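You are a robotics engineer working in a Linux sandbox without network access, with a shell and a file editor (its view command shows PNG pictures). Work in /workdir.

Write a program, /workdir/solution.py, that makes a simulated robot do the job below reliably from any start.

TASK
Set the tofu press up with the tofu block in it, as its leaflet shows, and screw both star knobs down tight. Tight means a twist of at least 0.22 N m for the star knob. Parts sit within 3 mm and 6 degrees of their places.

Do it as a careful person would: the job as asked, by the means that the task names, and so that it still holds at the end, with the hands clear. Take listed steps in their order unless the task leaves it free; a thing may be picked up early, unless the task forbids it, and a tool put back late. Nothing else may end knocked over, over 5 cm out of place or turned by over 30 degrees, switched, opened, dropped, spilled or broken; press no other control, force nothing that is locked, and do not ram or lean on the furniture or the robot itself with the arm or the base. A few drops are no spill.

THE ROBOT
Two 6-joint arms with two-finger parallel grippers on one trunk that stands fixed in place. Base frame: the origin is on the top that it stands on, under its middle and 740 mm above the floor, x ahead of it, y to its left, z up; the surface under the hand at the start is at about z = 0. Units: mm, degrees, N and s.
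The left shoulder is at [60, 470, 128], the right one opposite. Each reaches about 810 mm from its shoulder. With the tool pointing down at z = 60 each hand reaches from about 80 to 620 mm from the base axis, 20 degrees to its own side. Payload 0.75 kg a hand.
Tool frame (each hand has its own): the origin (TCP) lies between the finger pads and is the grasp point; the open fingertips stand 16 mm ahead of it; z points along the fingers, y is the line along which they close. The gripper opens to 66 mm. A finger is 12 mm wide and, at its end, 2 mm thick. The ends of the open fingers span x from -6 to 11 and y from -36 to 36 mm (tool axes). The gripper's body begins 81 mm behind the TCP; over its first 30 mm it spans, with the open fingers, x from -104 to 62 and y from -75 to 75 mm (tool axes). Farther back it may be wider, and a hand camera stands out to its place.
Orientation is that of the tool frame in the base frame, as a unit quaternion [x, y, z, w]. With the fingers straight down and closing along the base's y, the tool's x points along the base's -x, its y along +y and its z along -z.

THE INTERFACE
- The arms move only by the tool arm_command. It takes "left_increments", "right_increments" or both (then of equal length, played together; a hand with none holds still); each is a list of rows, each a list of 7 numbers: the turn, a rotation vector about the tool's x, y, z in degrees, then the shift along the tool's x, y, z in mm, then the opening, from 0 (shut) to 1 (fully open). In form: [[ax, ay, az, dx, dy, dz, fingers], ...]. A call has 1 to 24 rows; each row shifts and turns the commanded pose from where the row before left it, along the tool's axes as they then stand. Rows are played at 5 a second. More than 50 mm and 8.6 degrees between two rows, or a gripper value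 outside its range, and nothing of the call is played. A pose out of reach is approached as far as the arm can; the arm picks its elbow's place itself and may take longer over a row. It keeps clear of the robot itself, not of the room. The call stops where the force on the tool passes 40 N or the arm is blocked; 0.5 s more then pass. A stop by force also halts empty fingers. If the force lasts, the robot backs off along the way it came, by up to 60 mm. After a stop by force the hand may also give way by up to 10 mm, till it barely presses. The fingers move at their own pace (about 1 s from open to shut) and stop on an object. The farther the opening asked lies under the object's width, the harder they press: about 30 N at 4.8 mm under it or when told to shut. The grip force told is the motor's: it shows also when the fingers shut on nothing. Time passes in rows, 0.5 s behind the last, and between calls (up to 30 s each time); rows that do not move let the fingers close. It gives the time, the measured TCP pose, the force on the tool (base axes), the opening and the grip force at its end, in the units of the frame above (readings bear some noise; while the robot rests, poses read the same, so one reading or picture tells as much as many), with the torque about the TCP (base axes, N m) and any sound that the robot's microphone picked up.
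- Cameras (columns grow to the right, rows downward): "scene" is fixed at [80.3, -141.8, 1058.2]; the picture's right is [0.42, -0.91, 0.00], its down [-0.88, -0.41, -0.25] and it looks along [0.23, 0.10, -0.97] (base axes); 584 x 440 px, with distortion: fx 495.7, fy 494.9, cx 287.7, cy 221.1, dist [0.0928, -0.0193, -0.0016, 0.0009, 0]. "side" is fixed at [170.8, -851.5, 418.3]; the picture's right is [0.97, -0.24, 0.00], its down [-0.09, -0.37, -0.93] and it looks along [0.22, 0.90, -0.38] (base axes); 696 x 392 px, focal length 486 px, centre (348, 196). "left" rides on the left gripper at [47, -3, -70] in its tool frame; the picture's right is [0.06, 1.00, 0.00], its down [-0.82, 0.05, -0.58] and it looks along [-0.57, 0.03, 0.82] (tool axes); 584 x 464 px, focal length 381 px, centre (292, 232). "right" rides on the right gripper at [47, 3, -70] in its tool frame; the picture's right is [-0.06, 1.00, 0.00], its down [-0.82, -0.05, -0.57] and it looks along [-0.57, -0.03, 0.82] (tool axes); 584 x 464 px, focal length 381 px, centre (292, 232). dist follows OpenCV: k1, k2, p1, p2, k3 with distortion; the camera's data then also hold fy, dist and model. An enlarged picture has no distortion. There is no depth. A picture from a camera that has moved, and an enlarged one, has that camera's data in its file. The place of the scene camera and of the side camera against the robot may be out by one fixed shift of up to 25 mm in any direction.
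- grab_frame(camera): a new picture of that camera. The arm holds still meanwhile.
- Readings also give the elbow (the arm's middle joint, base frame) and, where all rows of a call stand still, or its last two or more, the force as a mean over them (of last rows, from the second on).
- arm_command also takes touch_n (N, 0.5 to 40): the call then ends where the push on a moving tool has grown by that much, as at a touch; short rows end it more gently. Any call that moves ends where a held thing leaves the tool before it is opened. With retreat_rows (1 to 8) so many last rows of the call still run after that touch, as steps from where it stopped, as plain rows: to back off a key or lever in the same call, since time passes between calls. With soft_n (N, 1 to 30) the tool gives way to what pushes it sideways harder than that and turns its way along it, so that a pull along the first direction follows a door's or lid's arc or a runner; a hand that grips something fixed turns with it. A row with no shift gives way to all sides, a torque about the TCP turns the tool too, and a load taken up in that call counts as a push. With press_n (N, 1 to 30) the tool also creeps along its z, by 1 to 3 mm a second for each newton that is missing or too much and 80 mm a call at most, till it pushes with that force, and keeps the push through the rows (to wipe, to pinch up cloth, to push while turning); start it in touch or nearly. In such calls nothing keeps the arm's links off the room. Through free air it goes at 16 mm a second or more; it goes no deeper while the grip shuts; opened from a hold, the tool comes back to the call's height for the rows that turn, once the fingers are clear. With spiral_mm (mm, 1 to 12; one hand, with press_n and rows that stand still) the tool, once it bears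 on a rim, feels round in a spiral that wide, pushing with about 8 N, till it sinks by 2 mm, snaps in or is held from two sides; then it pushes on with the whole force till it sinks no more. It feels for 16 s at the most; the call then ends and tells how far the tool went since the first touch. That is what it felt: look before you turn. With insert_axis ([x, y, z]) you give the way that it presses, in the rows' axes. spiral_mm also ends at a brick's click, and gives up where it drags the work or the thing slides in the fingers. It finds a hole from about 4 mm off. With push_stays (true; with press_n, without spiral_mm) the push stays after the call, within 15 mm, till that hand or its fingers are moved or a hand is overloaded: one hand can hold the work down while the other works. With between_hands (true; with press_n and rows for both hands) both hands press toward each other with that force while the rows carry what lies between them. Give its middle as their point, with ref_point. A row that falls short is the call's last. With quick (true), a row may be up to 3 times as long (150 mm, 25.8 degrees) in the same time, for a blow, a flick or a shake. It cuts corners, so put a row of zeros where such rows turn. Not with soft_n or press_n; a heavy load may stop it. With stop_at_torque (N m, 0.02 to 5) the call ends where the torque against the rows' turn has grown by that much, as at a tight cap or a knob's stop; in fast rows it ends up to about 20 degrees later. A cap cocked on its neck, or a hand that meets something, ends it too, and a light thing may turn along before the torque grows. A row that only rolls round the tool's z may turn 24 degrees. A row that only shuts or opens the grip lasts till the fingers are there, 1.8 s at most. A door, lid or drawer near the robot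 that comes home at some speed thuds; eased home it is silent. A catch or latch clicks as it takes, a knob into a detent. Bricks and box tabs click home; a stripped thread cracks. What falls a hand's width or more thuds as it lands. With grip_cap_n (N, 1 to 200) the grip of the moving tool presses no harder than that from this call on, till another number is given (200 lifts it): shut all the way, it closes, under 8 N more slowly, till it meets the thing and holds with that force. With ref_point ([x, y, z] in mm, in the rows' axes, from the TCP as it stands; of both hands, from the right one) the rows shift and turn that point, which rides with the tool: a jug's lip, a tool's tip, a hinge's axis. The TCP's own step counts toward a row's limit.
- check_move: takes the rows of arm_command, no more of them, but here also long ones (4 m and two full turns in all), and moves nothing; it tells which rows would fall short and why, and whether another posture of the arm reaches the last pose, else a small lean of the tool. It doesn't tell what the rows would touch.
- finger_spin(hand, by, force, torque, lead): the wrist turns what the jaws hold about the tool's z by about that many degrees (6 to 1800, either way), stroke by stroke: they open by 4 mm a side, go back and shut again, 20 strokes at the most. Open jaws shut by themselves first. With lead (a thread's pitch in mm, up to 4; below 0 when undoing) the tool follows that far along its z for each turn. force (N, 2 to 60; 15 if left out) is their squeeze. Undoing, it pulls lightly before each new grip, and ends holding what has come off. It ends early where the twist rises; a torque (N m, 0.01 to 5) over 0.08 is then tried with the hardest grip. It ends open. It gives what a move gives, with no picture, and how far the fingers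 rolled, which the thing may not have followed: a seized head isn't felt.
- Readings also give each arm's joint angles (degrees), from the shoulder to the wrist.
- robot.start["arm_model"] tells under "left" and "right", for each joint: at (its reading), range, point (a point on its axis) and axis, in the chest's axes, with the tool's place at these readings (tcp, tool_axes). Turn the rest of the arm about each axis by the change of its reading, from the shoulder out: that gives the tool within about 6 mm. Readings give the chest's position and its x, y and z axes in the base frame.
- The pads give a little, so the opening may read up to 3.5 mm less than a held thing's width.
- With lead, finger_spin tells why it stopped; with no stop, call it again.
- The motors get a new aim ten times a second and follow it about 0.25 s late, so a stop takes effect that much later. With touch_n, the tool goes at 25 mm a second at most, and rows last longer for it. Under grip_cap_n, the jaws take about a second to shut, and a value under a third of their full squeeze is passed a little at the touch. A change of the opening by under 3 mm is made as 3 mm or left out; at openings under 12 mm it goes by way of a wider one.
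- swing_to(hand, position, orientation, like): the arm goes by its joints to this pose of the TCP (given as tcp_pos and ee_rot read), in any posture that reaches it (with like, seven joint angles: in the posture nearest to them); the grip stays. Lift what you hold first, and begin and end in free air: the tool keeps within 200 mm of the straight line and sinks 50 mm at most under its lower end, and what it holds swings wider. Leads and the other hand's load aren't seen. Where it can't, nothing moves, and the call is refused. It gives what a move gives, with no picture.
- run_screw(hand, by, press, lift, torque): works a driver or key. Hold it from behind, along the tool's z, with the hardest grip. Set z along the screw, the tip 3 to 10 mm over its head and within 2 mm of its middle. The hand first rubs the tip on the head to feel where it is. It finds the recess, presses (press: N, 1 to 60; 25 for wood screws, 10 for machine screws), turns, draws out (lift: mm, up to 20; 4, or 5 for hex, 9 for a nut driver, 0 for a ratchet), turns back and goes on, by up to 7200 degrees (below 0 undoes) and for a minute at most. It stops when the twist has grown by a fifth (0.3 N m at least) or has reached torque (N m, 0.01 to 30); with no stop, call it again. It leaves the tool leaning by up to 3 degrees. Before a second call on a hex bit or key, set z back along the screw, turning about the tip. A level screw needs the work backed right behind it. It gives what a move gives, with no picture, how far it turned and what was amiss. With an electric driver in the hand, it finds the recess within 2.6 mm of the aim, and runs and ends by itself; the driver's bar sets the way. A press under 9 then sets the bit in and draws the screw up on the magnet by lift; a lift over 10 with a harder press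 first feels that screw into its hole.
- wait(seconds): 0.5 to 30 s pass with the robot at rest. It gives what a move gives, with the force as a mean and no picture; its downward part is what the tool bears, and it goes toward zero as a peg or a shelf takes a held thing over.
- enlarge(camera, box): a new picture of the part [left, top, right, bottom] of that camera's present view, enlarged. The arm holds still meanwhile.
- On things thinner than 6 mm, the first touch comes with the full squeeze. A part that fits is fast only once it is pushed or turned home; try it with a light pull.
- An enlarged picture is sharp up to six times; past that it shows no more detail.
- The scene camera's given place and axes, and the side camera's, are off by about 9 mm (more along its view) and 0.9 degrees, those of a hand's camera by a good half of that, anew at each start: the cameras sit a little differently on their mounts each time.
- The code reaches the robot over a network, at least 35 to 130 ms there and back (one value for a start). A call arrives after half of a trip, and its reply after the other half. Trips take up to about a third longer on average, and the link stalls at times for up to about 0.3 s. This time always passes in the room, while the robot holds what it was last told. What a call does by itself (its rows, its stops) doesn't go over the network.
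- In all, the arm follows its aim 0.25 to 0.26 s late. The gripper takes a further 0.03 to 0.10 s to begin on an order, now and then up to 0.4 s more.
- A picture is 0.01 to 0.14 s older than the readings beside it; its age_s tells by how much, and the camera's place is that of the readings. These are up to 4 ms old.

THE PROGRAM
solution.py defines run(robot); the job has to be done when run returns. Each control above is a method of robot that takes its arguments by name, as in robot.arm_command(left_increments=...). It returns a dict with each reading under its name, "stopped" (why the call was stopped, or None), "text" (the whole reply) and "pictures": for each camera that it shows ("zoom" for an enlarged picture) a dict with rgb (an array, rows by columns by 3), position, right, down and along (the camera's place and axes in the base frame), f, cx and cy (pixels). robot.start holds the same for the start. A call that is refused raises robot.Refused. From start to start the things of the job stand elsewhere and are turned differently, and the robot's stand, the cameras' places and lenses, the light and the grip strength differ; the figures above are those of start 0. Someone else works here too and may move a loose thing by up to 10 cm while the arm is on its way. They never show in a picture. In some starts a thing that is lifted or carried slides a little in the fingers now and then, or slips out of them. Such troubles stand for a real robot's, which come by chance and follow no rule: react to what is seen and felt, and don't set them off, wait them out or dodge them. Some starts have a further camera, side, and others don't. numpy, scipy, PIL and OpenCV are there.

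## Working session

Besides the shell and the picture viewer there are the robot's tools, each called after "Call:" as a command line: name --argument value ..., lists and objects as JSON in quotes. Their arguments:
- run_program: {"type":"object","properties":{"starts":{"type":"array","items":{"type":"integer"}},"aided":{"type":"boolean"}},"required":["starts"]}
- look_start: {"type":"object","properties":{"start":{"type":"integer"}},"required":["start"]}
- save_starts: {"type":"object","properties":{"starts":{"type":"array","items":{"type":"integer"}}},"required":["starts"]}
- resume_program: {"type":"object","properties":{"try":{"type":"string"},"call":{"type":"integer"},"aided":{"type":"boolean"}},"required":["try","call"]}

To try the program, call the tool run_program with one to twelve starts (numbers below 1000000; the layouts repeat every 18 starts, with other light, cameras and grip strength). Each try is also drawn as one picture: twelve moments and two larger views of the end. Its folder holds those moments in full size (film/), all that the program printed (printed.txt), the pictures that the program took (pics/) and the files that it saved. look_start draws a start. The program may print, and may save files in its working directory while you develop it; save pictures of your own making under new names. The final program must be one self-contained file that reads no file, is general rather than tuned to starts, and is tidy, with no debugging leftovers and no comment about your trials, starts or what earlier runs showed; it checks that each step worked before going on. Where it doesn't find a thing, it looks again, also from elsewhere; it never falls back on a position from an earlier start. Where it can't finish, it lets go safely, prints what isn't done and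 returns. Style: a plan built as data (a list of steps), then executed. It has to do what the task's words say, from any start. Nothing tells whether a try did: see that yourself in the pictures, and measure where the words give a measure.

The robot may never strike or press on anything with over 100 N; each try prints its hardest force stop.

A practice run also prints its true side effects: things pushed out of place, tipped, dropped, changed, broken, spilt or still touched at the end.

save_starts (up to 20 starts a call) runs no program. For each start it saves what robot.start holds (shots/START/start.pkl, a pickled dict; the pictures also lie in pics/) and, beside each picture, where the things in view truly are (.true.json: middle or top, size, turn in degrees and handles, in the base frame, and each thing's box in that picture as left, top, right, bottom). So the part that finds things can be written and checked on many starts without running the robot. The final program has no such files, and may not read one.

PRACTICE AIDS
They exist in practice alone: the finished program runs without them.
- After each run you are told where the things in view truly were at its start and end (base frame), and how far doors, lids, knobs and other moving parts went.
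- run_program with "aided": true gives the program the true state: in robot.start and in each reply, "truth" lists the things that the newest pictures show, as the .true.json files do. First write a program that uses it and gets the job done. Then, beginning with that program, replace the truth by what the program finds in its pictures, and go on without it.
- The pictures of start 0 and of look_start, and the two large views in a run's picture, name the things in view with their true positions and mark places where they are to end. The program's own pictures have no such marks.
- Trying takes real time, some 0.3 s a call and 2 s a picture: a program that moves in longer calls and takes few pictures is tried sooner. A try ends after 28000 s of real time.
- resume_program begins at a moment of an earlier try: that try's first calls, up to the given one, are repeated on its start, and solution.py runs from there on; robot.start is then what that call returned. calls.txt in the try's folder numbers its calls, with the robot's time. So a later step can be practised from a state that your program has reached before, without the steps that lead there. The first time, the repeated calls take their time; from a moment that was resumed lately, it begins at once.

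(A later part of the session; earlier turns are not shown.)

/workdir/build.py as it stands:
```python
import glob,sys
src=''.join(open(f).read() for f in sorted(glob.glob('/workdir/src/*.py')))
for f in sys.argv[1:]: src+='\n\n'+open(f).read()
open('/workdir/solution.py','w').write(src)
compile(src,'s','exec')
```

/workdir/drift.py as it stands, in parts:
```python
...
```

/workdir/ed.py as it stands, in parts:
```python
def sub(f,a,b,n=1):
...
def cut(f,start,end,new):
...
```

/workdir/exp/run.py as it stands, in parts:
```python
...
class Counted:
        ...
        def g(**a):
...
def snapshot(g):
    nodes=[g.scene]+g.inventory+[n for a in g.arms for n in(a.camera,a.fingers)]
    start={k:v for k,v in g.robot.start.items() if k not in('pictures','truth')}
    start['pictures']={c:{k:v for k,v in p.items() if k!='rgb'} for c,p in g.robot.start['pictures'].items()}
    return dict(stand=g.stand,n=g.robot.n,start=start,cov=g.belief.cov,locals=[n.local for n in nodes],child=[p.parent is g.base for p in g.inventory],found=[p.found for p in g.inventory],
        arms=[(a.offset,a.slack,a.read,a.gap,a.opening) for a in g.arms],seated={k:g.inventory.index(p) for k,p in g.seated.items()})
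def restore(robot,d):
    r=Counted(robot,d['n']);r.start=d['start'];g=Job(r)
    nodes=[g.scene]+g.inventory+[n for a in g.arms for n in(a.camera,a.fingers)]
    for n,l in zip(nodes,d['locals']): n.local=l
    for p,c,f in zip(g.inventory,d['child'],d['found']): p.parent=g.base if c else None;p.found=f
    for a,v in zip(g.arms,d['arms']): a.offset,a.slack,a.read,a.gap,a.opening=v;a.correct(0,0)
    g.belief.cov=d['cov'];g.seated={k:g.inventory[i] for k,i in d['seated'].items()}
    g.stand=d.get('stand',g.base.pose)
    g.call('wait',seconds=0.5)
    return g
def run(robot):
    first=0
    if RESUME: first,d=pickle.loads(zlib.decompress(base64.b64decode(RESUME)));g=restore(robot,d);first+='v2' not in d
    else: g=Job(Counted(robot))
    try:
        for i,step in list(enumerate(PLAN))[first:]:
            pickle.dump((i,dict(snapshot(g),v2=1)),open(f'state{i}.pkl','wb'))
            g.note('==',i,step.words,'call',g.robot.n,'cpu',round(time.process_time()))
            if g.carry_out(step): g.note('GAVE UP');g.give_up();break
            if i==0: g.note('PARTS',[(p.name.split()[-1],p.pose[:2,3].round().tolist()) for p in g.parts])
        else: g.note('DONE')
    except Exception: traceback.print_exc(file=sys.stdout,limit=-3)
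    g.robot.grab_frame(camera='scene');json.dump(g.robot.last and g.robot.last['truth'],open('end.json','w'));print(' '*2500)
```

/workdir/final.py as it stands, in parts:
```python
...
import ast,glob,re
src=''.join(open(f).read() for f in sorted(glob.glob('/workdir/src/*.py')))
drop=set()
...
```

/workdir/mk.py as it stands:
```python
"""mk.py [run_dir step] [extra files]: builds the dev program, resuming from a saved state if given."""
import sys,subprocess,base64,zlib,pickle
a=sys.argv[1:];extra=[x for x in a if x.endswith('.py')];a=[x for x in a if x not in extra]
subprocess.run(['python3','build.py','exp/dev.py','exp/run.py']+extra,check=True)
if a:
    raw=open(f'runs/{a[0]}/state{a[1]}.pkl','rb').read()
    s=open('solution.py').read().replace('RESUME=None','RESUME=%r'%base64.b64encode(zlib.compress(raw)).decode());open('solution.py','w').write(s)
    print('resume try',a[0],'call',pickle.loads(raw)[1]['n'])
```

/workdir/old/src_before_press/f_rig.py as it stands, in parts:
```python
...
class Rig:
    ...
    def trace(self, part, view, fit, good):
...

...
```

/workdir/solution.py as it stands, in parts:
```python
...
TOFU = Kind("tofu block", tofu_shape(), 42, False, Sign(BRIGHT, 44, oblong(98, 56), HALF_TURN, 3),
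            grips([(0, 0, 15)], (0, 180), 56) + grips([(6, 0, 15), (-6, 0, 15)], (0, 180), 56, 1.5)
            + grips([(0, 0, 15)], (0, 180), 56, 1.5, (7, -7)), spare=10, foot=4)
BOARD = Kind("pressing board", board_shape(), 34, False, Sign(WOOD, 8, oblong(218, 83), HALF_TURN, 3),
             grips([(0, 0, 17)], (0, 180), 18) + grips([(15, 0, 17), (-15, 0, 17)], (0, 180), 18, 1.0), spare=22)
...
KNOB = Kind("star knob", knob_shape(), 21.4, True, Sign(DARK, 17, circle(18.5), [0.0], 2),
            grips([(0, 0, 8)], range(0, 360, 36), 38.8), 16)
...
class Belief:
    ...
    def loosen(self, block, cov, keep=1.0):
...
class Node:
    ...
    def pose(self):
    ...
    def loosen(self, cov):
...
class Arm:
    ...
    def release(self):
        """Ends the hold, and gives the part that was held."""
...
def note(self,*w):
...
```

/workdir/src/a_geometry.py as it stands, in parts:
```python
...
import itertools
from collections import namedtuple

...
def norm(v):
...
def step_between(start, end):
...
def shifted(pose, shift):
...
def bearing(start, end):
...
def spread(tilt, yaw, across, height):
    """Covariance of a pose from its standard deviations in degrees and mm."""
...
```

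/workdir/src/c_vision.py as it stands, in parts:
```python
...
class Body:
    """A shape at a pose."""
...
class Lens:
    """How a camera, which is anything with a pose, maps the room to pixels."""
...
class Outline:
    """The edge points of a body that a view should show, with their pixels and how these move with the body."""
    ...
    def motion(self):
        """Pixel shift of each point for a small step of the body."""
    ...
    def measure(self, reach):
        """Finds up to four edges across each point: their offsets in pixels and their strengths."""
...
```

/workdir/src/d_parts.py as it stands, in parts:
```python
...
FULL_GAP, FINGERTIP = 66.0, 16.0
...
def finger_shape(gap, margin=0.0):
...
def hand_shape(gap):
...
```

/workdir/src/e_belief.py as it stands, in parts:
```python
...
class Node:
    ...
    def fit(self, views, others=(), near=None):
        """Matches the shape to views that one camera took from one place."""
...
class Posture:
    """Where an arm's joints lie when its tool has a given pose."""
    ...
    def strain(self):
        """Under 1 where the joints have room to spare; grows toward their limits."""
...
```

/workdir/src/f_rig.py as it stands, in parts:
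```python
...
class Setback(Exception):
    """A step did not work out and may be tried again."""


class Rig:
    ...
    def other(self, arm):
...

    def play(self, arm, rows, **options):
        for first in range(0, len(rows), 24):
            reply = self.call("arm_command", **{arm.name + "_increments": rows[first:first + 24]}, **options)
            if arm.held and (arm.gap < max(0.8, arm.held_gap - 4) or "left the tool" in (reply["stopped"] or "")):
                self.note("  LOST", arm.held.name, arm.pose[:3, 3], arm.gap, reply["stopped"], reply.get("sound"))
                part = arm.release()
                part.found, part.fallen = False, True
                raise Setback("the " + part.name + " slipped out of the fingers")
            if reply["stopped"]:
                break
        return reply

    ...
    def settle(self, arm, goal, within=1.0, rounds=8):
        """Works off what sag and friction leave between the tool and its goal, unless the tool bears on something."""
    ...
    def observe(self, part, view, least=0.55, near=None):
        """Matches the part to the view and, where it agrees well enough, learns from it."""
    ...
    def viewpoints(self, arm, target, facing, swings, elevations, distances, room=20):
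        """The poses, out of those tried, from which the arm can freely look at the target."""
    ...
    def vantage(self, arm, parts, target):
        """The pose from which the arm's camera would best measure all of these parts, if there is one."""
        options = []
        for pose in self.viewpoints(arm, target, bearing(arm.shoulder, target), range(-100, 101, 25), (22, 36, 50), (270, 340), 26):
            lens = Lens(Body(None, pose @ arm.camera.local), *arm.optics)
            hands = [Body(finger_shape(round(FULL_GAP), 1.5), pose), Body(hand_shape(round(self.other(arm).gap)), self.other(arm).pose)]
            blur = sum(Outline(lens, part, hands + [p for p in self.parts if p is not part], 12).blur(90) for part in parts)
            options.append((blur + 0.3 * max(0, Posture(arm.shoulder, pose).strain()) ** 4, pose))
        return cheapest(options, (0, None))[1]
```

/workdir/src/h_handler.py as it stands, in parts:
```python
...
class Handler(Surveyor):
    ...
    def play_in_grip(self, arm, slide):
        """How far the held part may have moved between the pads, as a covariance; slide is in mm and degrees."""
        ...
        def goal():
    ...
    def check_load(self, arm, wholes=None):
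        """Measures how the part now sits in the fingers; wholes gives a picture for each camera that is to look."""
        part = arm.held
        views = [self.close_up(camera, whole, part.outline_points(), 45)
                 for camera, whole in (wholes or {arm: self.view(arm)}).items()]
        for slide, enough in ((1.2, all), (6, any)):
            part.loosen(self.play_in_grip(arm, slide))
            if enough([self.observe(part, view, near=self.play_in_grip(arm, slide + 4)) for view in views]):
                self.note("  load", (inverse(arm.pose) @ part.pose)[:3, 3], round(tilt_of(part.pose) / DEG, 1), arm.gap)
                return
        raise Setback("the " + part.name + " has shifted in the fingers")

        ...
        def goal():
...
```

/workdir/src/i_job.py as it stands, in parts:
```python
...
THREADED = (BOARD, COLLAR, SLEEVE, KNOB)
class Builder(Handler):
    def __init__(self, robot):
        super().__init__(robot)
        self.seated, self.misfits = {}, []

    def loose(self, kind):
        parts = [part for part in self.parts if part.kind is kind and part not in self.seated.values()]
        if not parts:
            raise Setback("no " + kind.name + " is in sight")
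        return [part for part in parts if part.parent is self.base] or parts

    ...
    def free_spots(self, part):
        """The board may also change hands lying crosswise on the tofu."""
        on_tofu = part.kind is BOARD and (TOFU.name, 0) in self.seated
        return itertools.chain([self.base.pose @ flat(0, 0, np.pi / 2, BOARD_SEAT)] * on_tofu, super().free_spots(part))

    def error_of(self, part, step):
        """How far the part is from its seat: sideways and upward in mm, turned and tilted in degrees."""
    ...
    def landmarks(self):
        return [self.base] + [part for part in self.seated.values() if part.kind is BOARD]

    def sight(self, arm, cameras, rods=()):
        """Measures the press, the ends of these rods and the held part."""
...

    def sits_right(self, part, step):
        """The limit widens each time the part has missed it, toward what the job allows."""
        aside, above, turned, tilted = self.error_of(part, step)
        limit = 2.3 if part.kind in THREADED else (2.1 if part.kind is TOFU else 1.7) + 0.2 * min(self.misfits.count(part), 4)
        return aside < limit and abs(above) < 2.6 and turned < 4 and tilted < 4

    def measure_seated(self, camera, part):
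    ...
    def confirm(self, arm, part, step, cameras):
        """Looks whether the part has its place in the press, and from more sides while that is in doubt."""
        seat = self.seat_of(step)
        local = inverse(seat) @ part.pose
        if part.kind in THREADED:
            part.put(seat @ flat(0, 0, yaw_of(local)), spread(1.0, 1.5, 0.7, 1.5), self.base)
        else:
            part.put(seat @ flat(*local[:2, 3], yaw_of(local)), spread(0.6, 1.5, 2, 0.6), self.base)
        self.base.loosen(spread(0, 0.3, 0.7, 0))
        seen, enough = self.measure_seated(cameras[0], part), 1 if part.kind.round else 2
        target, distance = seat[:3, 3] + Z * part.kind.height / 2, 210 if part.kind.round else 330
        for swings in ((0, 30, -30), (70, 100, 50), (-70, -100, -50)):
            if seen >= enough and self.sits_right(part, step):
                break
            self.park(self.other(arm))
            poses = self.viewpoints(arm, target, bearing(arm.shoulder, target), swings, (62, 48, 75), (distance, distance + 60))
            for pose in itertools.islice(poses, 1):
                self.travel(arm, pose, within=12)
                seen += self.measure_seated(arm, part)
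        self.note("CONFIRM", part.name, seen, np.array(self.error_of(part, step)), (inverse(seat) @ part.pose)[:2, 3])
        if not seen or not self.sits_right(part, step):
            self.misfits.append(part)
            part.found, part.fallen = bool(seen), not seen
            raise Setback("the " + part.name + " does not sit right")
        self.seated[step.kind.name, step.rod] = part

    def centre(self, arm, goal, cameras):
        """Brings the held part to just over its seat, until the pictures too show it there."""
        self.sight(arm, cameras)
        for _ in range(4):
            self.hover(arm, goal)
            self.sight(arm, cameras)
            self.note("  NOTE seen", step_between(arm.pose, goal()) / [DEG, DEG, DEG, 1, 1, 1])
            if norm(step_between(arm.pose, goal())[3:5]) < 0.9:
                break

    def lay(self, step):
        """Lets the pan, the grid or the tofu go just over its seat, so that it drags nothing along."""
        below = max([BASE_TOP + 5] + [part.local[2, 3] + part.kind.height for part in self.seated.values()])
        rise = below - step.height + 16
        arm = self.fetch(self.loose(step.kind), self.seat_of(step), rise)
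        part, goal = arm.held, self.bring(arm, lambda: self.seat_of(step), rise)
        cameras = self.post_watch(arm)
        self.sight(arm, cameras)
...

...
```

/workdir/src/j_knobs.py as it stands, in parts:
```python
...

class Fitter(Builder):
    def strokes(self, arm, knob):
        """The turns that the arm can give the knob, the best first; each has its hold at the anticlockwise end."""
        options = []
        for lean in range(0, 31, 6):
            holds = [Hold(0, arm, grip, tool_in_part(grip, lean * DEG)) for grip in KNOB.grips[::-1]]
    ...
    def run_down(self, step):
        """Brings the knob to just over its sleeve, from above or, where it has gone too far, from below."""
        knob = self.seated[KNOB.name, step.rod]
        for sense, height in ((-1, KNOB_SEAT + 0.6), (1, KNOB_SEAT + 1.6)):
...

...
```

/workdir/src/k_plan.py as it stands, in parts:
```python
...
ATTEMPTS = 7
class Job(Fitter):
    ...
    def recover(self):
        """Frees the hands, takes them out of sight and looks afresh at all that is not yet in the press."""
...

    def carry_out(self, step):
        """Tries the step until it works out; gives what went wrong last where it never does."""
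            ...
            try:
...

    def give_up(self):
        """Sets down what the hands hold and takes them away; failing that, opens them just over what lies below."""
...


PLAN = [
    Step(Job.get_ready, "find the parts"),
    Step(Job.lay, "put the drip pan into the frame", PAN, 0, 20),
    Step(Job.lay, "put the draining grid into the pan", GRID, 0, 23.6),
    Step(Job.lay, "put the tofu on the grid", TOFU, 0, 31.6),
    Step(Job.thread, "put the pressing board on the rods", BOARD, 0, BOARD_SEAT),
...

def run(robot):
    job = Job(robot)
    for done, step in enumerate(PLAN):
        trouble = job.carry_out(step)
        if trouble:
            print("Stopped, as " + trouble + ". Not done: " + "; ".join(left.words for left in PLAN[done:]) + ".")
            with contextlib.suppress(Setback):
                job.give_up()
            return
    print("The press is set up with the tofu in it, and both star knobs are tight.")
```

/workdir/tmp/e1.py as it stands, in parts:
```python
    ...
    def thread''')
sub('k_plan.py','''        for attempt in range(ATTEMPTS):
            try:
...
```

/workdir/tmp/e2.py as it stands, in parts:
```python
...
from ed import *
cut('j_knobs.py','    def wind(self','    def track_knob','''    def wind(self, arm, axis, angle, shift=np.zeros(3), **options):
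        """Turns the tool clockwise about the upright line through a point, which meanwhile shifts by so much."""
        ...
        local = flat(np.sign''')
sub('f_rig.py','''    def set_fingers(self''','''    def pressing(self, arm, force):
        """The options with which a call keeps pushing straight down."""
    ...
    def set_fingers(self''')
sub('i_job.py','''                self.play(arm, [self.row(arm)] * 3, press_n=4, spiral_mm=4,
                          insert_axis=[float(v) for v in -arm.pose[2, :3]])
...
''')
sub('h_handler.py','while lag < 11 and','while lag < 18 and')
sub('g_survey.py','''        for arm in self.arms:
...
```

```bash
cd /workdir && cp -r src old/src_069 && cat ed.py && cat > tmp/e.py <<'EOF'
import sys; sys.path.insert(0,'/workdir')
from ed import *
sub('f_rig.py','''    """A step did not work out and may be tried again."""
''','''    """A step did not work out and may be tried again; back_to is an earlier step that has to be done again first."""

    def __init__(self, words, back_to=None):
        super().__init__(words)
        self.back_to = back_to
''')
cut('f_rig.py','''            if arm.held and (arm.gap < max(0.8''','''            if reply["stopped"]:
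                break
        return reply''','''            self.check_holds(reply["stopped"] or "")
''')
sub('f_rig.py','''    def play(self, arm, rows, **options):''','''    def check_holds(self, stopped):
        for arm in self.arms:
            if arm.held and (arm.gap < max(0.8, arm.held_gap - 4) or arm.name + " hand): the held thing left" in stopped):
                self.note("  LOST", arm.held.name, arm.pose[:3, 3], arm.gap, stopped)
                part = arm.release()
                part.found, part.fallen = False, True
                raise Setback("the " + part.name + " slipped out of the fingers")

    def play(self, arm, rows, **options):''')
sub('h_handler.py','''        for slide, enough in ((1.2, all), (6, any)):
            part.loosen(self.play_in_grip(arm, slide))
            if enough([self.observe(part, view, near=self.play_in_grip(arm, slide + 4)) for view in views]):
''','''        for slide, enough, shares in ((1.2, all, (0.55, 0.4)), (6, any, (0.55, 0.7))):
            part.loosen(self.play_in_grip(arm, slide))
            if enough([self.observe(part, view, least, self.play_in_grip(arm, slide + 4)) for view, least in zip(views, shares)]):
''')
sub('i_job.py','''        self.seated, self.misfits = {}, []
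''','''        self.seated = {}  # for each part that has its place, the step that put it there
        self.misfits = []
''')
sub('i_job.py','part.kind is kind and part not in self.seated.values()]','part.kind is kind and part not in self.seated]')
sub('i_job.py','part.kind is BOARD and (TOFU.name, 0) in self.seated','part.kind is BOARD and any(below.kind is TOFU for below in self.seated)')
sub('i_job.py','return [self.base] + [part for part in self.seated.values() if part.kind is BOARD]','return [self.base, self.board] if self.board in self.seated else [self.base]')
sub('i_job.py','''    def sits_right(self, part, step):
        """The limit widens each time the part has missed it, toward what the job allows."""
        aside, above, turned, tilted = self.error_of(part, step)
        limit = 2.3 if part.kind in THREADED else (2.1 if part.kind is TOFU else 1.7) + 0.2 * min(self.misfits.count(part), 4)
        return aside < limit and''','''    def sits_right(self, part, step, slack=0.0):
        """The limit widens each time the part has missed it, toward what the job allows."""
        aside, above, turned, tilted = self.error_of(part, step)
        slack = min(slack + 0.2 * self.misfits.count(part), 0.8)
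        limit = 2.3 if part.kind in THREADED else (2.0 if part.kind is TOFU else 1.7) + slack
        return aside < limit and''')
sub('i_job.py','''        self.seated[step.kind.name, step.rod] = part
''','''        self.seated[part] = step

    def check_below(self, cameras):
        """Looks whether the part laid last still has its place, now that what lay on it has been taken up again."""
        for part, step in list(self.seated.items())[-1:]:
            part.loosen(spread(0, 1, 2, 0))
            seen = [self.measure_seated(camera, part) for camera in cameras]
            self.note("CONFIRM below", part.name, seen, np.array(self.error_of(part, step)))
            if not any(seen) or not self.sits_right(part, step, 0.5):
                del self.seated[part]
                raise Setback("the " + part.name + " has been dragged off its place", back_to=step)
''')
sub('i_job.py','''            if norm(step_between(arm.pose, goal())[3:5]) < 0.9:
                break
''','''            if norm(step_between(arm.pose, goal())[3:5]) < 0.9:
                break
        if arm.pose[2, 3] > goal()[2, 3] + 8:
            raise Setback("the " + arm.held.name + " does not get down to its place")
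''')
sub('i_job.py','for part in self.seated.values()])','for part in self.seated])')
sub('i_job.py','''        self.sight(arm, cameras)
        self.settle(arm, shifted(goal(), Z * (rise - 9)), within=1.0, rounds=6)
''','''        self.sight(arm, cameras)
        if part in self.misfits:
            self.check_below(cameras)
        self.settle(arm, shifted(goal(), Z * (rise - 9)), within=1.0, rounds=6)
''')
sub('j_knobs.py','''class Fitter(Builder):
''','''class Fitter(Builder):
    def knob_on(self, rod):
        return next(part for part, step in self.seated.items() if part.kind is KNOB and step.rod == rod)

''')
s=open('src/j_knobs.py').read().replace('self.seated[KNOB.name, step.rod]','self.knob_on(step.rod)');open('src/j_knobs.py','w').write(s)
cut('k_plan.py','''    def carry_out(self, step):''','''    def give_up(self):''','''    def carry_out(self, plan):
        """Does the steps in turn, each again after a setback; gives those left undone and the last setback."""
        at, setbacks, trouble, shaken = 0, Counter(), None, False
        while at < len(plan) and setbacks[at] < ATTEMPTS:
            try:
                self.mark(at, plan[at], shaken)
                if shaken:
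                    self.recover()
                plan[at].action(self, plan[at])
                at, shaken = at + 1, False
            except Setback as setback:
                self.note("Setback:", setback)
                setbacks[at] += 1
                at, trouble, shaken = plan.index(setback.back_to or plan[at]), setback, True
        return plan[at:], trouble

''')
s=open('src/k_plan.py').read();s=s[:s.index('def run(robot):')]+'''def run(robot):
    job = Job(robot)
    undone, trouble = job.carry_out(PLAN)
    if undone:
        print(f"Stopped, as {trouble}. Not done: " + "; ".join(step.words for step in undone) + ".")
        with contextlib.suppress(Setback):
            job.give_up()
    else:
        print("The press is set up with the tofu in it, and both star knobs are tight.")
''';open('src/k_plan.py','w').write(s)
sub('a_geometry.py','from collections import namedtuple','from collections import Counter, namedtuple')
s=open('exp/run.py').read()
s=s.replace("seated={k:g.inventory.index(p) for k,p in g.seated.items()})","seated={(st.kind.name,st.rod):g.inventory.index(p) for p,st in g.seated.items()})")
s=s.replace("g.seated={k:g.inventory[i] for k,i in d['seated'].items()}","g.seated={g.inventory[i]:next(st for st in PLAN if st.kind and (st.kind.name,st.rod)==k) for k,i in d['seated'].items()}")
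a=s.index("        for i,step in list(enumerate(PLAN))[first:]:");b=s.index("    except Exception: traceback")
s=s[:a]+"""        def mark(at,step,shaken):
            i=[st.words for st in PLAN].index(step.words)
            if not shaken:
                pickle.dump((i,dict(snapshot(g),v2=1)),open(f'state{i}.pkl','wb'))
                g.note('==',i,step.words,'call',g.robot.n,'cpu',round(time.process_time()))
        g.mark=mark
        class From(list):
            def __getitem__(s,k): return list.__getitem__(s,k)
        plan=[st._replace(action=lambda *a:None) for st in PLAN[:0]]+PLAN[first:]
        plan=plan if first==0 else plan
        g.first=first
        undone,trouble=carry_from(g,first)
        if undone: g.note('GAVE UP');g.give_up()
        else: g.note('DONE')
"""+s[b:]
s=s.replace("""        class From(list):
            def __getitem__(s,k): return list.__getitem__(s,k)
        plan=[st._replace(action=lambda *a:None) for st in PLAN[:0]]+PLAN[first:]
        plan=plan if first==0 else plan
        g.first=first
""","")
s=s.replace("def run(robot):","""def carry_from(g,first):
    import inspect
    src=CARRY.replace('at, setbacks, trouble, shaken = 0,','at, setbacks, trouble, shaken = %d,'%first)
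    ns=dict(globals());exec(src,ns)
    return ns['carry_out'](g,PLAN)
CARRY=None
def run(robot):""")
open('exp/run.py','w').write(s)
s=open('mk.py').read()
s=s.replace("if a:\n","""import textwrap
k=open('src/k_plan.py').read();k=textwrap.dedent(k[k.index('    def carry_out'):k.index('    def give_up')])
s=open('solution.py').read().replace('CARRY=None','CARRY=%r'%k);open('solution.py','w').write(s)
if a:
""");open('mk.py','w').write(s)
EOF
python3 tmp/e.py && cat final.py && sed -n '/def check_holds/,/def row/p' src/f_rig.py
```

```text
def sub(f,a,b,n=1):
    f='/workdir/src/'+f if '/' not in f else f
    s=open(f).read();assert a in s,(f,a[:80]);open(f,'w').write(s.replace(a,b,n))
def cut(f,start,end,new):
    f='/workdir/src/'+f if '/' not in f else f
    s=open(f).read();i=s.index(start);j=s.index(end,i+1) if end else len(s);open(f,'w').write(s[:i]+new+s[j:])
"""Builds the clean solution.py: the sources without the development notes."""
import ast,glob,re
src=''.join(open(f).read() for f in sorted(glob.glob('/workdir/src/*.py')))
drop=set()
for n in ast.walk(ast.parse(src)):
    if isinstance(n,ast.Expr) and isinstance(n.value,ast.Call) and isinstance(n.value.func,ast.Attribute) and n.value.func.attr in('note','trace'):
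        drop|=set(range(n.lineno-1,n.end_lineno))
src='\n'.join(l for i,l in enumerate(src.split('\n')) if i not in drop)
src=re.sub(r'\n{4,}','\n\n\n',src)
src=re.sub(r'([^\n])\n(# -{20,})',r'\1\n\n\n\2',src)
compile(src,'s','exec');open('/workdir/solution.py','w').write(src)
print(len(src.split('\n')),'lines')
    def check_holds(self, stopped):
        for arm in self.arms:
            if arm.held and (arm.gap < max(0.8, arm.held_gap - 4) or arm.name + " hand): the held thing left" in stopped):
                self.note("  LOST", arm.held.name, arm.pose[:3, 3], arm.gap, stopped)
                part = arm.release()
                part.found, part.fallen = False, True
                raise Setback("the " + part.name + " slipped out of the fingers")

    def play(self, arm, rows, **options):
        for first in range(0, len(rows), 24):
            reply = self.call("arm_command", **{arm.name + "_increments": rows[first:first + 24]}, **options)
            self.check_holds(reply["stopped"] or "")
            if reply["stopped"]:
                break
        return reply

    def row(self, arm, start=np.eye(4), end=np.eye(4)):
```

```bash
cd /workdir && sed -i "s/in('note','trace')/in('note','trace','mark')/" final.py && echo 'PLAN=PLAN[:4]' > exp/p4.py && python3 mk.py 069_start88 3 exp/p4.py
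```

```text
resume try 069_start88 call 172
```

Call:
resume_program --try "069_start88" --call 172 --aided true

```text
start 88: the program ran to its end; ended at 356 s after 169 calls; force stops 0; side effects: none; picture: runs/070_start88/film.png
truly, at the start (base frame, mm): press base middle [241.0, 85.0, 66.0], turned -2.0 degrees; drip pan middle [327.0, 327.0, 11.0], turned -110.0 degrees; draining grid middle [42.0, 269.0, 19.0], turned -89.0 degrees; tofu block middle [225.0, 505.0, 25.0], turned -95.0 degrees; pressing board middle [322.0, -228.0, 17.0], turned -92.0 degrees; steel collar middle [84.0, -66.0, 4.0], turned 81.0 degrees; spacer sleeve middle [219.0, -196.0, 12.0], turned 67.0 degrees; steel collar middle [483.0, -280.0, 4.0], turned 70.0 degrees; spacer sleeve middle [313.0, -37.0, 12.0], turned 122.0 degrees; star knob middle [172.0, -141.0, 11.0], turned -152.0 degrees; star knob middle [28.0, -267.0, 11.0], turned 97.0 degrees; tofu press leaflet middle [520.0, 42.0, 133.0], turned -89.0 degrees
truly, at the end (base frame, mm): press base middle [241.0, 85.0, 66.0], turned -2.0 degrees; drip pan middle [242.0, 85.0, 31.0], turned -2.0 degrees; draining grid middle [240.0, 87.0, 43.0], turned -2.0 degrees; tofu block middle [241.0, 85.0, 53.0], turned 178.0 degrees; pressing board middle [322.0, -228.0, 17.0], turned -92.0 degrees; steel collar middle [84.0, -66.0, 4.0], turned 81.0 degrees; spacer sleeve middle [219.0, -196.0, 12.0], turned 67.0 degrees; steel collar middle [483.0, -280.0, 4.0], turned 70.0 degrees; spacer sleeve middle [313.0, -37.0, 12.0], turned 122.0 degrees; star knob middle [172.0, -141.0, 11.0], turned -152.0 degrees; star knob middle [28.0, -267.0, 11.0], turned 97.0 degrees; juice glass middle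 [297.0, -740.0, 43.0], turned -90.0 degrees; salt pot middle [207.0, -740.0, 21.0], turned -90.0 degrees; tofu press leaflet middle [520.0, 42.0, 133.0], turned -89.0 degrees; oil cruet middle [317.0, -840.0, 46.0], turned -90.0 degrees; tofu dish middle [225.0, 505.0, 5.0], turned -95.0 degrees
truly, parts that move: light switch rocker turns from -7 (shut) to 7 (open) degrees: 7 at the start, 7 to 7 on the way, 7 at the end
```

```bash
cd /workdir && grep -v "  load\|  down" runs/070_start88/printed.txt | cut -c1-150 | head -50
```

```text
== 3 put the tofu on the grid call 173 cpu 1
hold tofu block left 6.04 [ 0.  0. 15.] 0.0 lean -12 cant 
  grip tofu block 47.9 7.8 [-3.99 -4.2  30.2 ] [ 0.  -1.   1.1]
  NOTE hover 4 [-0.06 -0.    0.06  0.59 -0.56  0.63] [ 1.7 -2.6 -1.8]
  NOTE seen [-0.01 -0.47  0.15  0.06 -0.24  1.08]
CONFIRM tofu block 4 [ 3.31 -0.02  0.15  0.31] [-3.26 -0.63]
Setback: the tofu block does not sit right
hold tofu block left 0.64 [ 0.  0. 15.] 0.0 lean 0  
  grip tofu block 45.2 8.4 [ 1.49 -1.31 30.26] [ 0.7 -0.5  3.8]
CONFIRM below draining grid [True, False] [1.62 0.08 0.26 0.13]
  NOTE hover 8 [ 0.11 -0.03  0.07  0.17  0.7  -0.32] [ 1.3 -2.1  2.4]
  NOTE seen [ 0.15  0.03  0.19 -0.07  0.58 -0.39]
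CONFIRM tofu block 2 [ 0.83 -0.15  0.56  0.95] [0.18 0.83]
DONE
                                                                                                                                                      
```

```bash
cd /workdir && for k in "tofu" "draining"; do grep -h "CONFIRM $k" runs/06[0-9]_*/fits.txt | sed 's/.*\] \[//; s/\]//' | awk '{printf "(%.1f %.1f) ",$1,$2}'; echo; done; grep -n "def blur" -A5 src/c_vision.py
```

```text
(-0.4 0.9) (-1.2 0.4) (-0.7 -0.1) (1.2 -0.8) (-1.5 0.0) (-0.6 -0.1) (-0.6 0.7) (-0.7 -0.5) (1.1 -0.1) (-0.5 -0.1) (-0.2 0.3) (0.8 -0.8) (0.3 0.9) (0.1 0.4) (-0.1 -0.7) (0.3 -0.6) (-2.6 -1.4) (-0.6 1.0) (-0.7 0.4) (0.8 -0.0) (-0.1 1.4) (0.8 -0.1) (0.5 0.2) (0.3 -0.4) 
(-0.8 -0.2) (-0.5 0.0) (0.1 0.3) (-0.3 0.7) (-0.5 0.2) (-0.2 -0.6) (-0.4 0.6) (-1.0 -1.0) (0.9 -0.1) (0.5 -1.5) (-0.3 -0.1) (-9.0 0.6) (1.4 0.2) (-1.0 0.4) (-0.1 -0.7) (0.8 1.4) (-0.7 0.4) (-0.5 -0.2) (0.8 -0.1) (0.7 0.3) (-0.2 0.3) (0.5 0.5) (0.3 0.3) (-0.0 -1.1) (1.0 -0.8) (-1.3 0.7) 
161:    def blur(self, reach):
162-        """How many mm a point that lies reach from the body's origin would stay uncertain after a fit."""
163-        jacobian = np.einsum("ni,nij->nj", self.normals, self.motion()) / ([reach] * 3 + [1] * 3)
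164-        return float(np.sqrt(np.trace(np.linalg.inv(jacobian.T @ jacobian / 4 + np.eye(6) / 25))))
165-
166-    def measure(self, reach):
```

```bash
cd /workdir && cat > tmp/e.py <<'EOF'
import sys; sys.path.insert(0,'/workdir')
from ed import *
cut('c_vision.py','''    def blur(self, reach):''','''    def measure(self, reach):''','''    def blur(self, reach, known):
        """How many mm a point that lies reach from the body's origin would stay uncertain after a fit.

        Along the known direction, the body's place is had from elsewhere.
        """
        jacobian = np.einsum("ni,nij->nj", self.normals, self.motion()) / ([reach] * 3 + [1] * 3)
        jacobian = np.vstack([jacobian / 2, np.eye(6) / 5, np.r_[0, 0, 0, 4 * known]])
        return float(np.sqrt(np.trace(np.linalg.inv(jacobian.T @ jacobian))))

''')
cut('f_rig.py','''        options = []
        for pose in self.viewpoints(arm, target, bearing(arm.shoulder, target), range(-100''','''            options.append((blur''','''        other, options = self.other(arm), []
        known = other.pose[:3, 1] * bool(other.held)
        for pose in self.viewpoints(arm, target, bearing(arm.shoulder, target), range(-100, 101, 25), (22, 36, 50), (270, 340), 26):
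            lens = Lens(Body(None, pose @ arm.camera.local), *arm.optics)
            hands = [Body(finger_shape(round(FULL_GAP), 1.5), pose), Body(hand_shape(round(other.gap)), other.pose)]
            blur = sum(Outline(lens, part, hands + [p for p in self.parts if p is not part], 12).blur(90, known) for part in parts)
''')
sub('f_rig.py','''            options.append((blur + 0.3''','''            self.note("  vantage", round(blur, 2), round(abs(lens.eye.pose[:3, 2] @ known), 2), round(lens.eye.pose[2, 2], 2), round(Posture(arm.shoulder, pose).strain(), 2))
            options.append((blur + 0.3''')
EOF
python3 tmp/e.py; python3 mk.py 069_start88 3 exp/p4.py
```

```text
resume try 069_start88 call 172
```

Call:
resume_program --try "069_start88" --call 172 --aided true

```text
start 88: the program ran to its end; ended at 262 s after 74 calls; force stops 0; side effects: none; picture: runs/071_start88/film.png
truly, at the start (base frame, mm): press base middle [241.0, 85.0, 66.0], turned -2.0 degrees; drip pan middle [327.0, 327.0, 11.0], turned -110.0 degrees; draining grid middle [42.0, 269.0, 19.0], turned -89.0 degrees; tofu block middle [225.0, 505.0, 25.0], turned -95.0 degrees; pressing board middle [322.0, -228.0, 17.0], turned -92.0 degrees; steel collar middle [84.0, -66.0, 4.0], turned 81.0 degrees; spacer sleeve middle [219.0, -196.0, 12.0], turned 67.0 degrees; steel collar middle [483.0, -280.0, 4.0], turned 70.0 degrees; spacer sleeve middle [313.0, -37.0, 12.0], turned 122.0 degrees; star knob middle [172.0, -141.0, 11.0], turned -152.0 degrees; star knob middle [28.0, -267.0, 11.0], turned 97.0 degrees; tofu press leaflet middle [520.0, 42.0, 133.0], turned -89.0 degrees
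truly, at the end (base frame, mm): press base middle [241.0, 85.0, 66.0], turned -2.0 degrees; drip pan middle [242.0, 86.0, 31.0], turned -2.0 degrees; draining grid middle [241.0, 86.0, 43.0], turned -2.0 degrees; tofu block middle [240.0, 86.0, 53.0], turned 178.0 degrees; pressing board middle [322.0, -228.0, 17.0], turned -92.0 degrees; steel collar middle [84.0, -66.0, 4.0], turned 81.0 degrees; spacer sleeve middle [219.0, -196.0, 12.0], turned 67.0 degrees; steel collar middle [483.0, -280.0, 4.0], turned 70.0 degrees; spacer sleeve middle [313.0, -37.0, 12.0], turned 122.0 degrees; star knob middle [172.0, -141.0, 11.0], turned -152.0 degrees; star knob middle [28.0, -267.0, 11.0], turned 97.0 degrees; juice glass middle [297.0, -740.0, 43.0], turned -90.0 degrees; salt pot middle [207.0, -740.0, 21.0], turned -90.0 degrees; tofu press leaflet middle [520.0, 42.0, 133.0], turned -89.0 degrees; tofu dish middle [225.0, 505.0, 5.0], turned -95.0 degrees; oil cruet middle [317.0, -840.0, 46.0], turned -90.0 degrees
```

```bash
cd /workdir && grep -v "  load\|  down\|vantage" runs/071_start88/printed.txt | cut -c1-150 | head -50; grep vantage runs/071_start88/printed.txt | head -45 | sort -k2 -n | awk '{printf "(%s %s %s %s) ",$2,$3,$4,$5}'
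```

```text
== 3 put the tofu on the grid call 173 cpu 1
hold tofu block left 6.08 [ 0.  0. 15.] 0.0 lean -12 cant 
  grip tofu block 48.3 7.8 [-4.09 -5.12 28.91] [-1.5  0.   2.3]
  NOTE hover 7 [-0.15 -0.14 -0.07  0.34  0.01 -1.44] [-2.4  3.9 -1.7]
  NOTE seen [ 0.27  0.31  0.29  0.46 -0.11 -1.24]
CONFIRM tofu block 2 [1.85 0.02 0.02 0.84] [-1.27  1.11]
DONE
                                                                                                                                                      
(2.62 0.84 -0.19 0.6) (2.89 0.65 -0.42 0.64) (3.07 0.32 -0.42 0.71) (3.55 0.84 -0.19 0.61) (3.67 0.71 -0.19 0.77) (3.87 0.78 -0.42 0.5) (4.04 0.65 -0.42 0.69) (4.12 0.98 -0.19 0.66) (4.28 0.93 -0.19 0.92) (4.36 0.85 -0.42 0.52) (4.44 0.32 -0.42 0.76) (4.53 0.27 -0.63 0.68) (4.75 0.55 -0.63 0.62) (5.48 0.9 -0.42 0.36) (5.48 0.98 -0.19 0.63) (5.82 0.85 -0.42 0.52) 
```

```bash
cd /workdir && sed -i '/self.note("  vantage"/d' src/f_rig.py && cat > exp/back.py <<'EOF'
PLAN=PLAN[:4]
_sr=Job.sits_right
def sits_right(self,part,step,slack=0.0):
    if part.kind is TOFU and not self.misfits: return False
    if slack and not hasattr(self,'once'): self.once=1; return False
    return _sr(self,part,step,slack)
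Job.sits_right=sits_right
EOF
python3 mk.py 069_start93 3 exp/back.py
```

```text
resume try 069_start93 call 162
```

Call:
resume_program --try "069_start93" --call 162 --aided true

```text
start 93: the program ran to its end; ended at 490 s after 302 calls; force stops 0; side effects: none; picture: runs/072_start93/film.png
truly, at the start (base frame, mm): press base middle [314.0, 2.0, 66.0], turned 85.0 degrees; drip pan middle [442.0, 417.0, 11.0], turned -71.0 degrees; draining grid middle [190.0, 292.0, 19.0], turned 24.0 degrees; tofu block middle [255.0, 448.0, 25.0], turned -83.0 degrees; pressing board middle [485.0, -304.0, 17.0], turned 69.0 degrees; steel collar middle [132.0, -119.0, 4.0], turned 142.0 degrees; spacer sleeve middle [314.0, -337.0, 12.0], turned -124.0 degrees; steel collar middle [79.0, 24.0, 4.0], turned -110.0 degrees; spacer sleeve middle [445.0, -64.0, 12.0], turned -142.0 degrees; star knob middle [147.0, -212.0, 11.0], turned -5.0 degrees; star knob middle [80.0, -261.0, 11.0], turned 135.0 degrees; tofu press leaflet middle [577.0, 61.0, 133.0], turned -89.0 degrees
truly, at the end (base frame, mm): press base middle [314.0, 2.0, 66.0], turned 85.0 degrees; drip pan middle [314.0, 3.0, 31.0], turned -95.0 degrees; draining grid middle [315.0, 3.0, 43.0], turned -95.0 degrees; tofu block middle [315.0, 2.0, 53.0], turned -96.0 degrees; pressing board middle [485.0, -304.0, 17.0], turned 69.0 degrees; steel collar middle [132.0, -119.0, 4.0], turned 142.0 degrees; spacer sleeve middle [314.0, -337.0, 12.0], turned -124.0 degrees; steel collar middle [79.0, 24.0, 4.0], turned -110.0 degrees; spacer sleeve middle [445.0, -64.0, 12.0], turned -142.0 degrees; star knob middle [147.0, -212.0, 11.0], turned -5.0 degrees; star knob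 middle [80.0, -261.0, 11.0], turned 135.0 degrees; tofu dish middle [255.0, 448.0, 5.0], turned -83.0 degrees; tofu press leaflet middle [577.0, 61.0, 133.0], turned -89.0 degrees
truly, parts that move: light switch rocker turns from -7 (shut) to 7 (open) degrees: 7 at the start, 7 to 7 on the way, 7 at the end
```

```bash
cd /workdir && grep -v "  load\|  down\|vantage" runs/072_start93/printed.txt | cut -c1-150 | head -50; python3 mk.py
```

```text
== 3 put the tofu on the grid call 163 cpu 1
hold tofu block left 0.65 [ 0.  0. 15.] 180.0 lean 0  
  grip tofu block 46.2 7.8 [ 0.93  0.09 30.96] [-0.7 -0.5  2. ]
  NOTE hover 5 [-0.06 -0.02  0.17 -0.12  0.19 -2.23] [-0.9  2.4 -2.1]
  NOTE seen [ 0.04  0.01  0.09 -0.36  0.36 -2.79]
CONFIRM tofu block 4 [0.22 0.24 0.11 0.39] [-0.21  0.43]
Setback: the tofu block does not sit right
hold tofu block right 0.55 [ 0.  0. 15.] 0.0 lean 0  
  grip tofu block 46.4 6.0 [ 1.3   0.42 31.92] [-0.2 -1.4  1.9]
CONFIRM below draining grid [True, False] [3.24 0.05 0.66 0.17]
Setback: the draining grid has been dragged off its place
hold draining grid left 4.78 [-56.6   0.   19. ] 0.0 lean -12  
  grip draining grid 31.1 200 [-59.34  -0.38  22.47] [-0.4  1.9  1.5]
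  NOTE hover 7 [-0.3  -0.19 -0.14 -0.43 -0.06 -3.56] [ 2.9 -4.6  0.3]
  NOTE seen [ 0.11 -0.23 -0.09 -0.37 -0.15 -3.85]
CONFIRM draining grid 3 [1.63 0.06 0.29 0.13] [ 1.43 -0.09]
== 3 put the tofu on the grid call 395 cpu 23
hold tofu block right 0.5 [ 0.  0. 15.] 0.0 lean 0  
  grip tofu block 46.2 7.8 [-0.2  -0.41 29.73] [-0.2 -1.9  3.9]
CONFIRM below draining grid [True, False] [2.12 0.07 0.23 0.09]
  NOTE hover 4 [ 0.08 -0.    0.11 -0.32  0.03 -1.47] [-1.1 -3.4 -1.7]
  NOTE seen [ 0.32 -0.05  0.33 -0.26 -0.34 -1.88]
CONFIRM tofu block 2 [0.71 0.79 0.64 0.91] [ 0.7  -0.39]
DONE
                                                                                                                                                      
```

```bash
cd /workdir && grep -B5 "CONFIRM below" runs/072_start93/fits.txt runs/070_start88/fits.txt -h | sed 's/  */ /g' | cut -c1-150; python3 drift.py 072_start93 1
```

```text
# load [-0.66 0.06 32.44] 0.6 46.2
fit043 left base BAD sh 0.72 n 409 sur 41.7 rot [-0.15 0.13 0.28] pos [-1.44 1.9 0.35] TRUE-est [ 3. -1. -1.] tilt 0
fit044 left draining grid ok sh 0.84 n 320 sur 7.2 rot [0.17 0.23 0.31] pos [-0.31 1.6 -1. ] TRUE-est [ 2. -1. 1.] tilt 0
fit045 right base ok sh 0.99 n 73 sur 0.7 rot [-0.02 -0.01 0.03] pos [ 0.06 -0.17 0.37] TRUE-est [ 1. 2. -1.] tilt 0
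fit046 right draining grid BAD sh 0.00 n 0 sur 0.0 rot [0. 0. 0.] pos [0. 0. 0.] TRUE-est [ 3. -2. 0.] tilt 0
# CONFIRM below draining grid [True, False] [3.24 0.05 0.66 0.17]
--
# load [-1.18 0.09 29.59] 0.4 46.2
fit089 left base ok sh 0.75 n 428 sur 12.3 rot [-0.07 -0.01 0.17] pos [-0.8 1.03 0.23] TRUE-est [ 1. -0. -0.] tilt 0
fit090 left draining grid ok sh 0.82 n 323 sur 0.9 rot [-0.06 -0.15 -0.01] pos [0.66 0.48 0.04] TRUE-est [ 1. -0. 1.] tilt 0
fit091 right base ok sh 0.99 n 69 sur 2.7 rot [-0.03 0. 0. ] pos [ 0.04 -0.38 0.77] TRUE-est [ 0. 1. -1.] tilt 0
fit092 right draining grid BAD sh 0.00 n 0 sur 0.0 rot [0. 0. 0.] pos [0. 0. 0.] TRUE-est [ 1. -0. 1.] tilt 0
# CONFIRM below draining grid [True, False] [2.12 0.07 0.23 0.09]
--
# load [ 1.08 -0.06 30.61] 0.2 45.2
fit043 right base ok sh 0.79 n 417 sur 9.2 rot [ 0.01 -0.09 0.05] pos [ 0.02 -0.42 -0.27] TRUE-est [-0. 3. 0.] tilt 0
fit044 right draining grid ok sh 0.84 n 333 sur 2.3 rot [-0.13 -0.07 0.18] pos [-1.76 1.67 -0.52] TRUE-est [-0. 2. 1.] tilt 0
fit045 left base ok sh 0.92 n 88 sur 0.2 rot [-0.04 0.01 -0.02] pos [-0.03 -0.06 0.11] TRUE-est [-0. 2. -0.] tilt 0
fit046 left draining grid BAD sh 0.00 n 0 sur 0.0 rot [0. 0. 0.] pos [0. 0. 0.] TRUE-est [-1. 3. 1.] tilt 0
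# CONFIRM below draining grid [True, False] [1.62 0.08 0.26 0.13]
072_start93 3@218:g1,1 t1,-1 | 3@266:g1,0 t0,-1 | 3@267:g1,1 t1,-1 | 3@451:g1,1 t1,0
```

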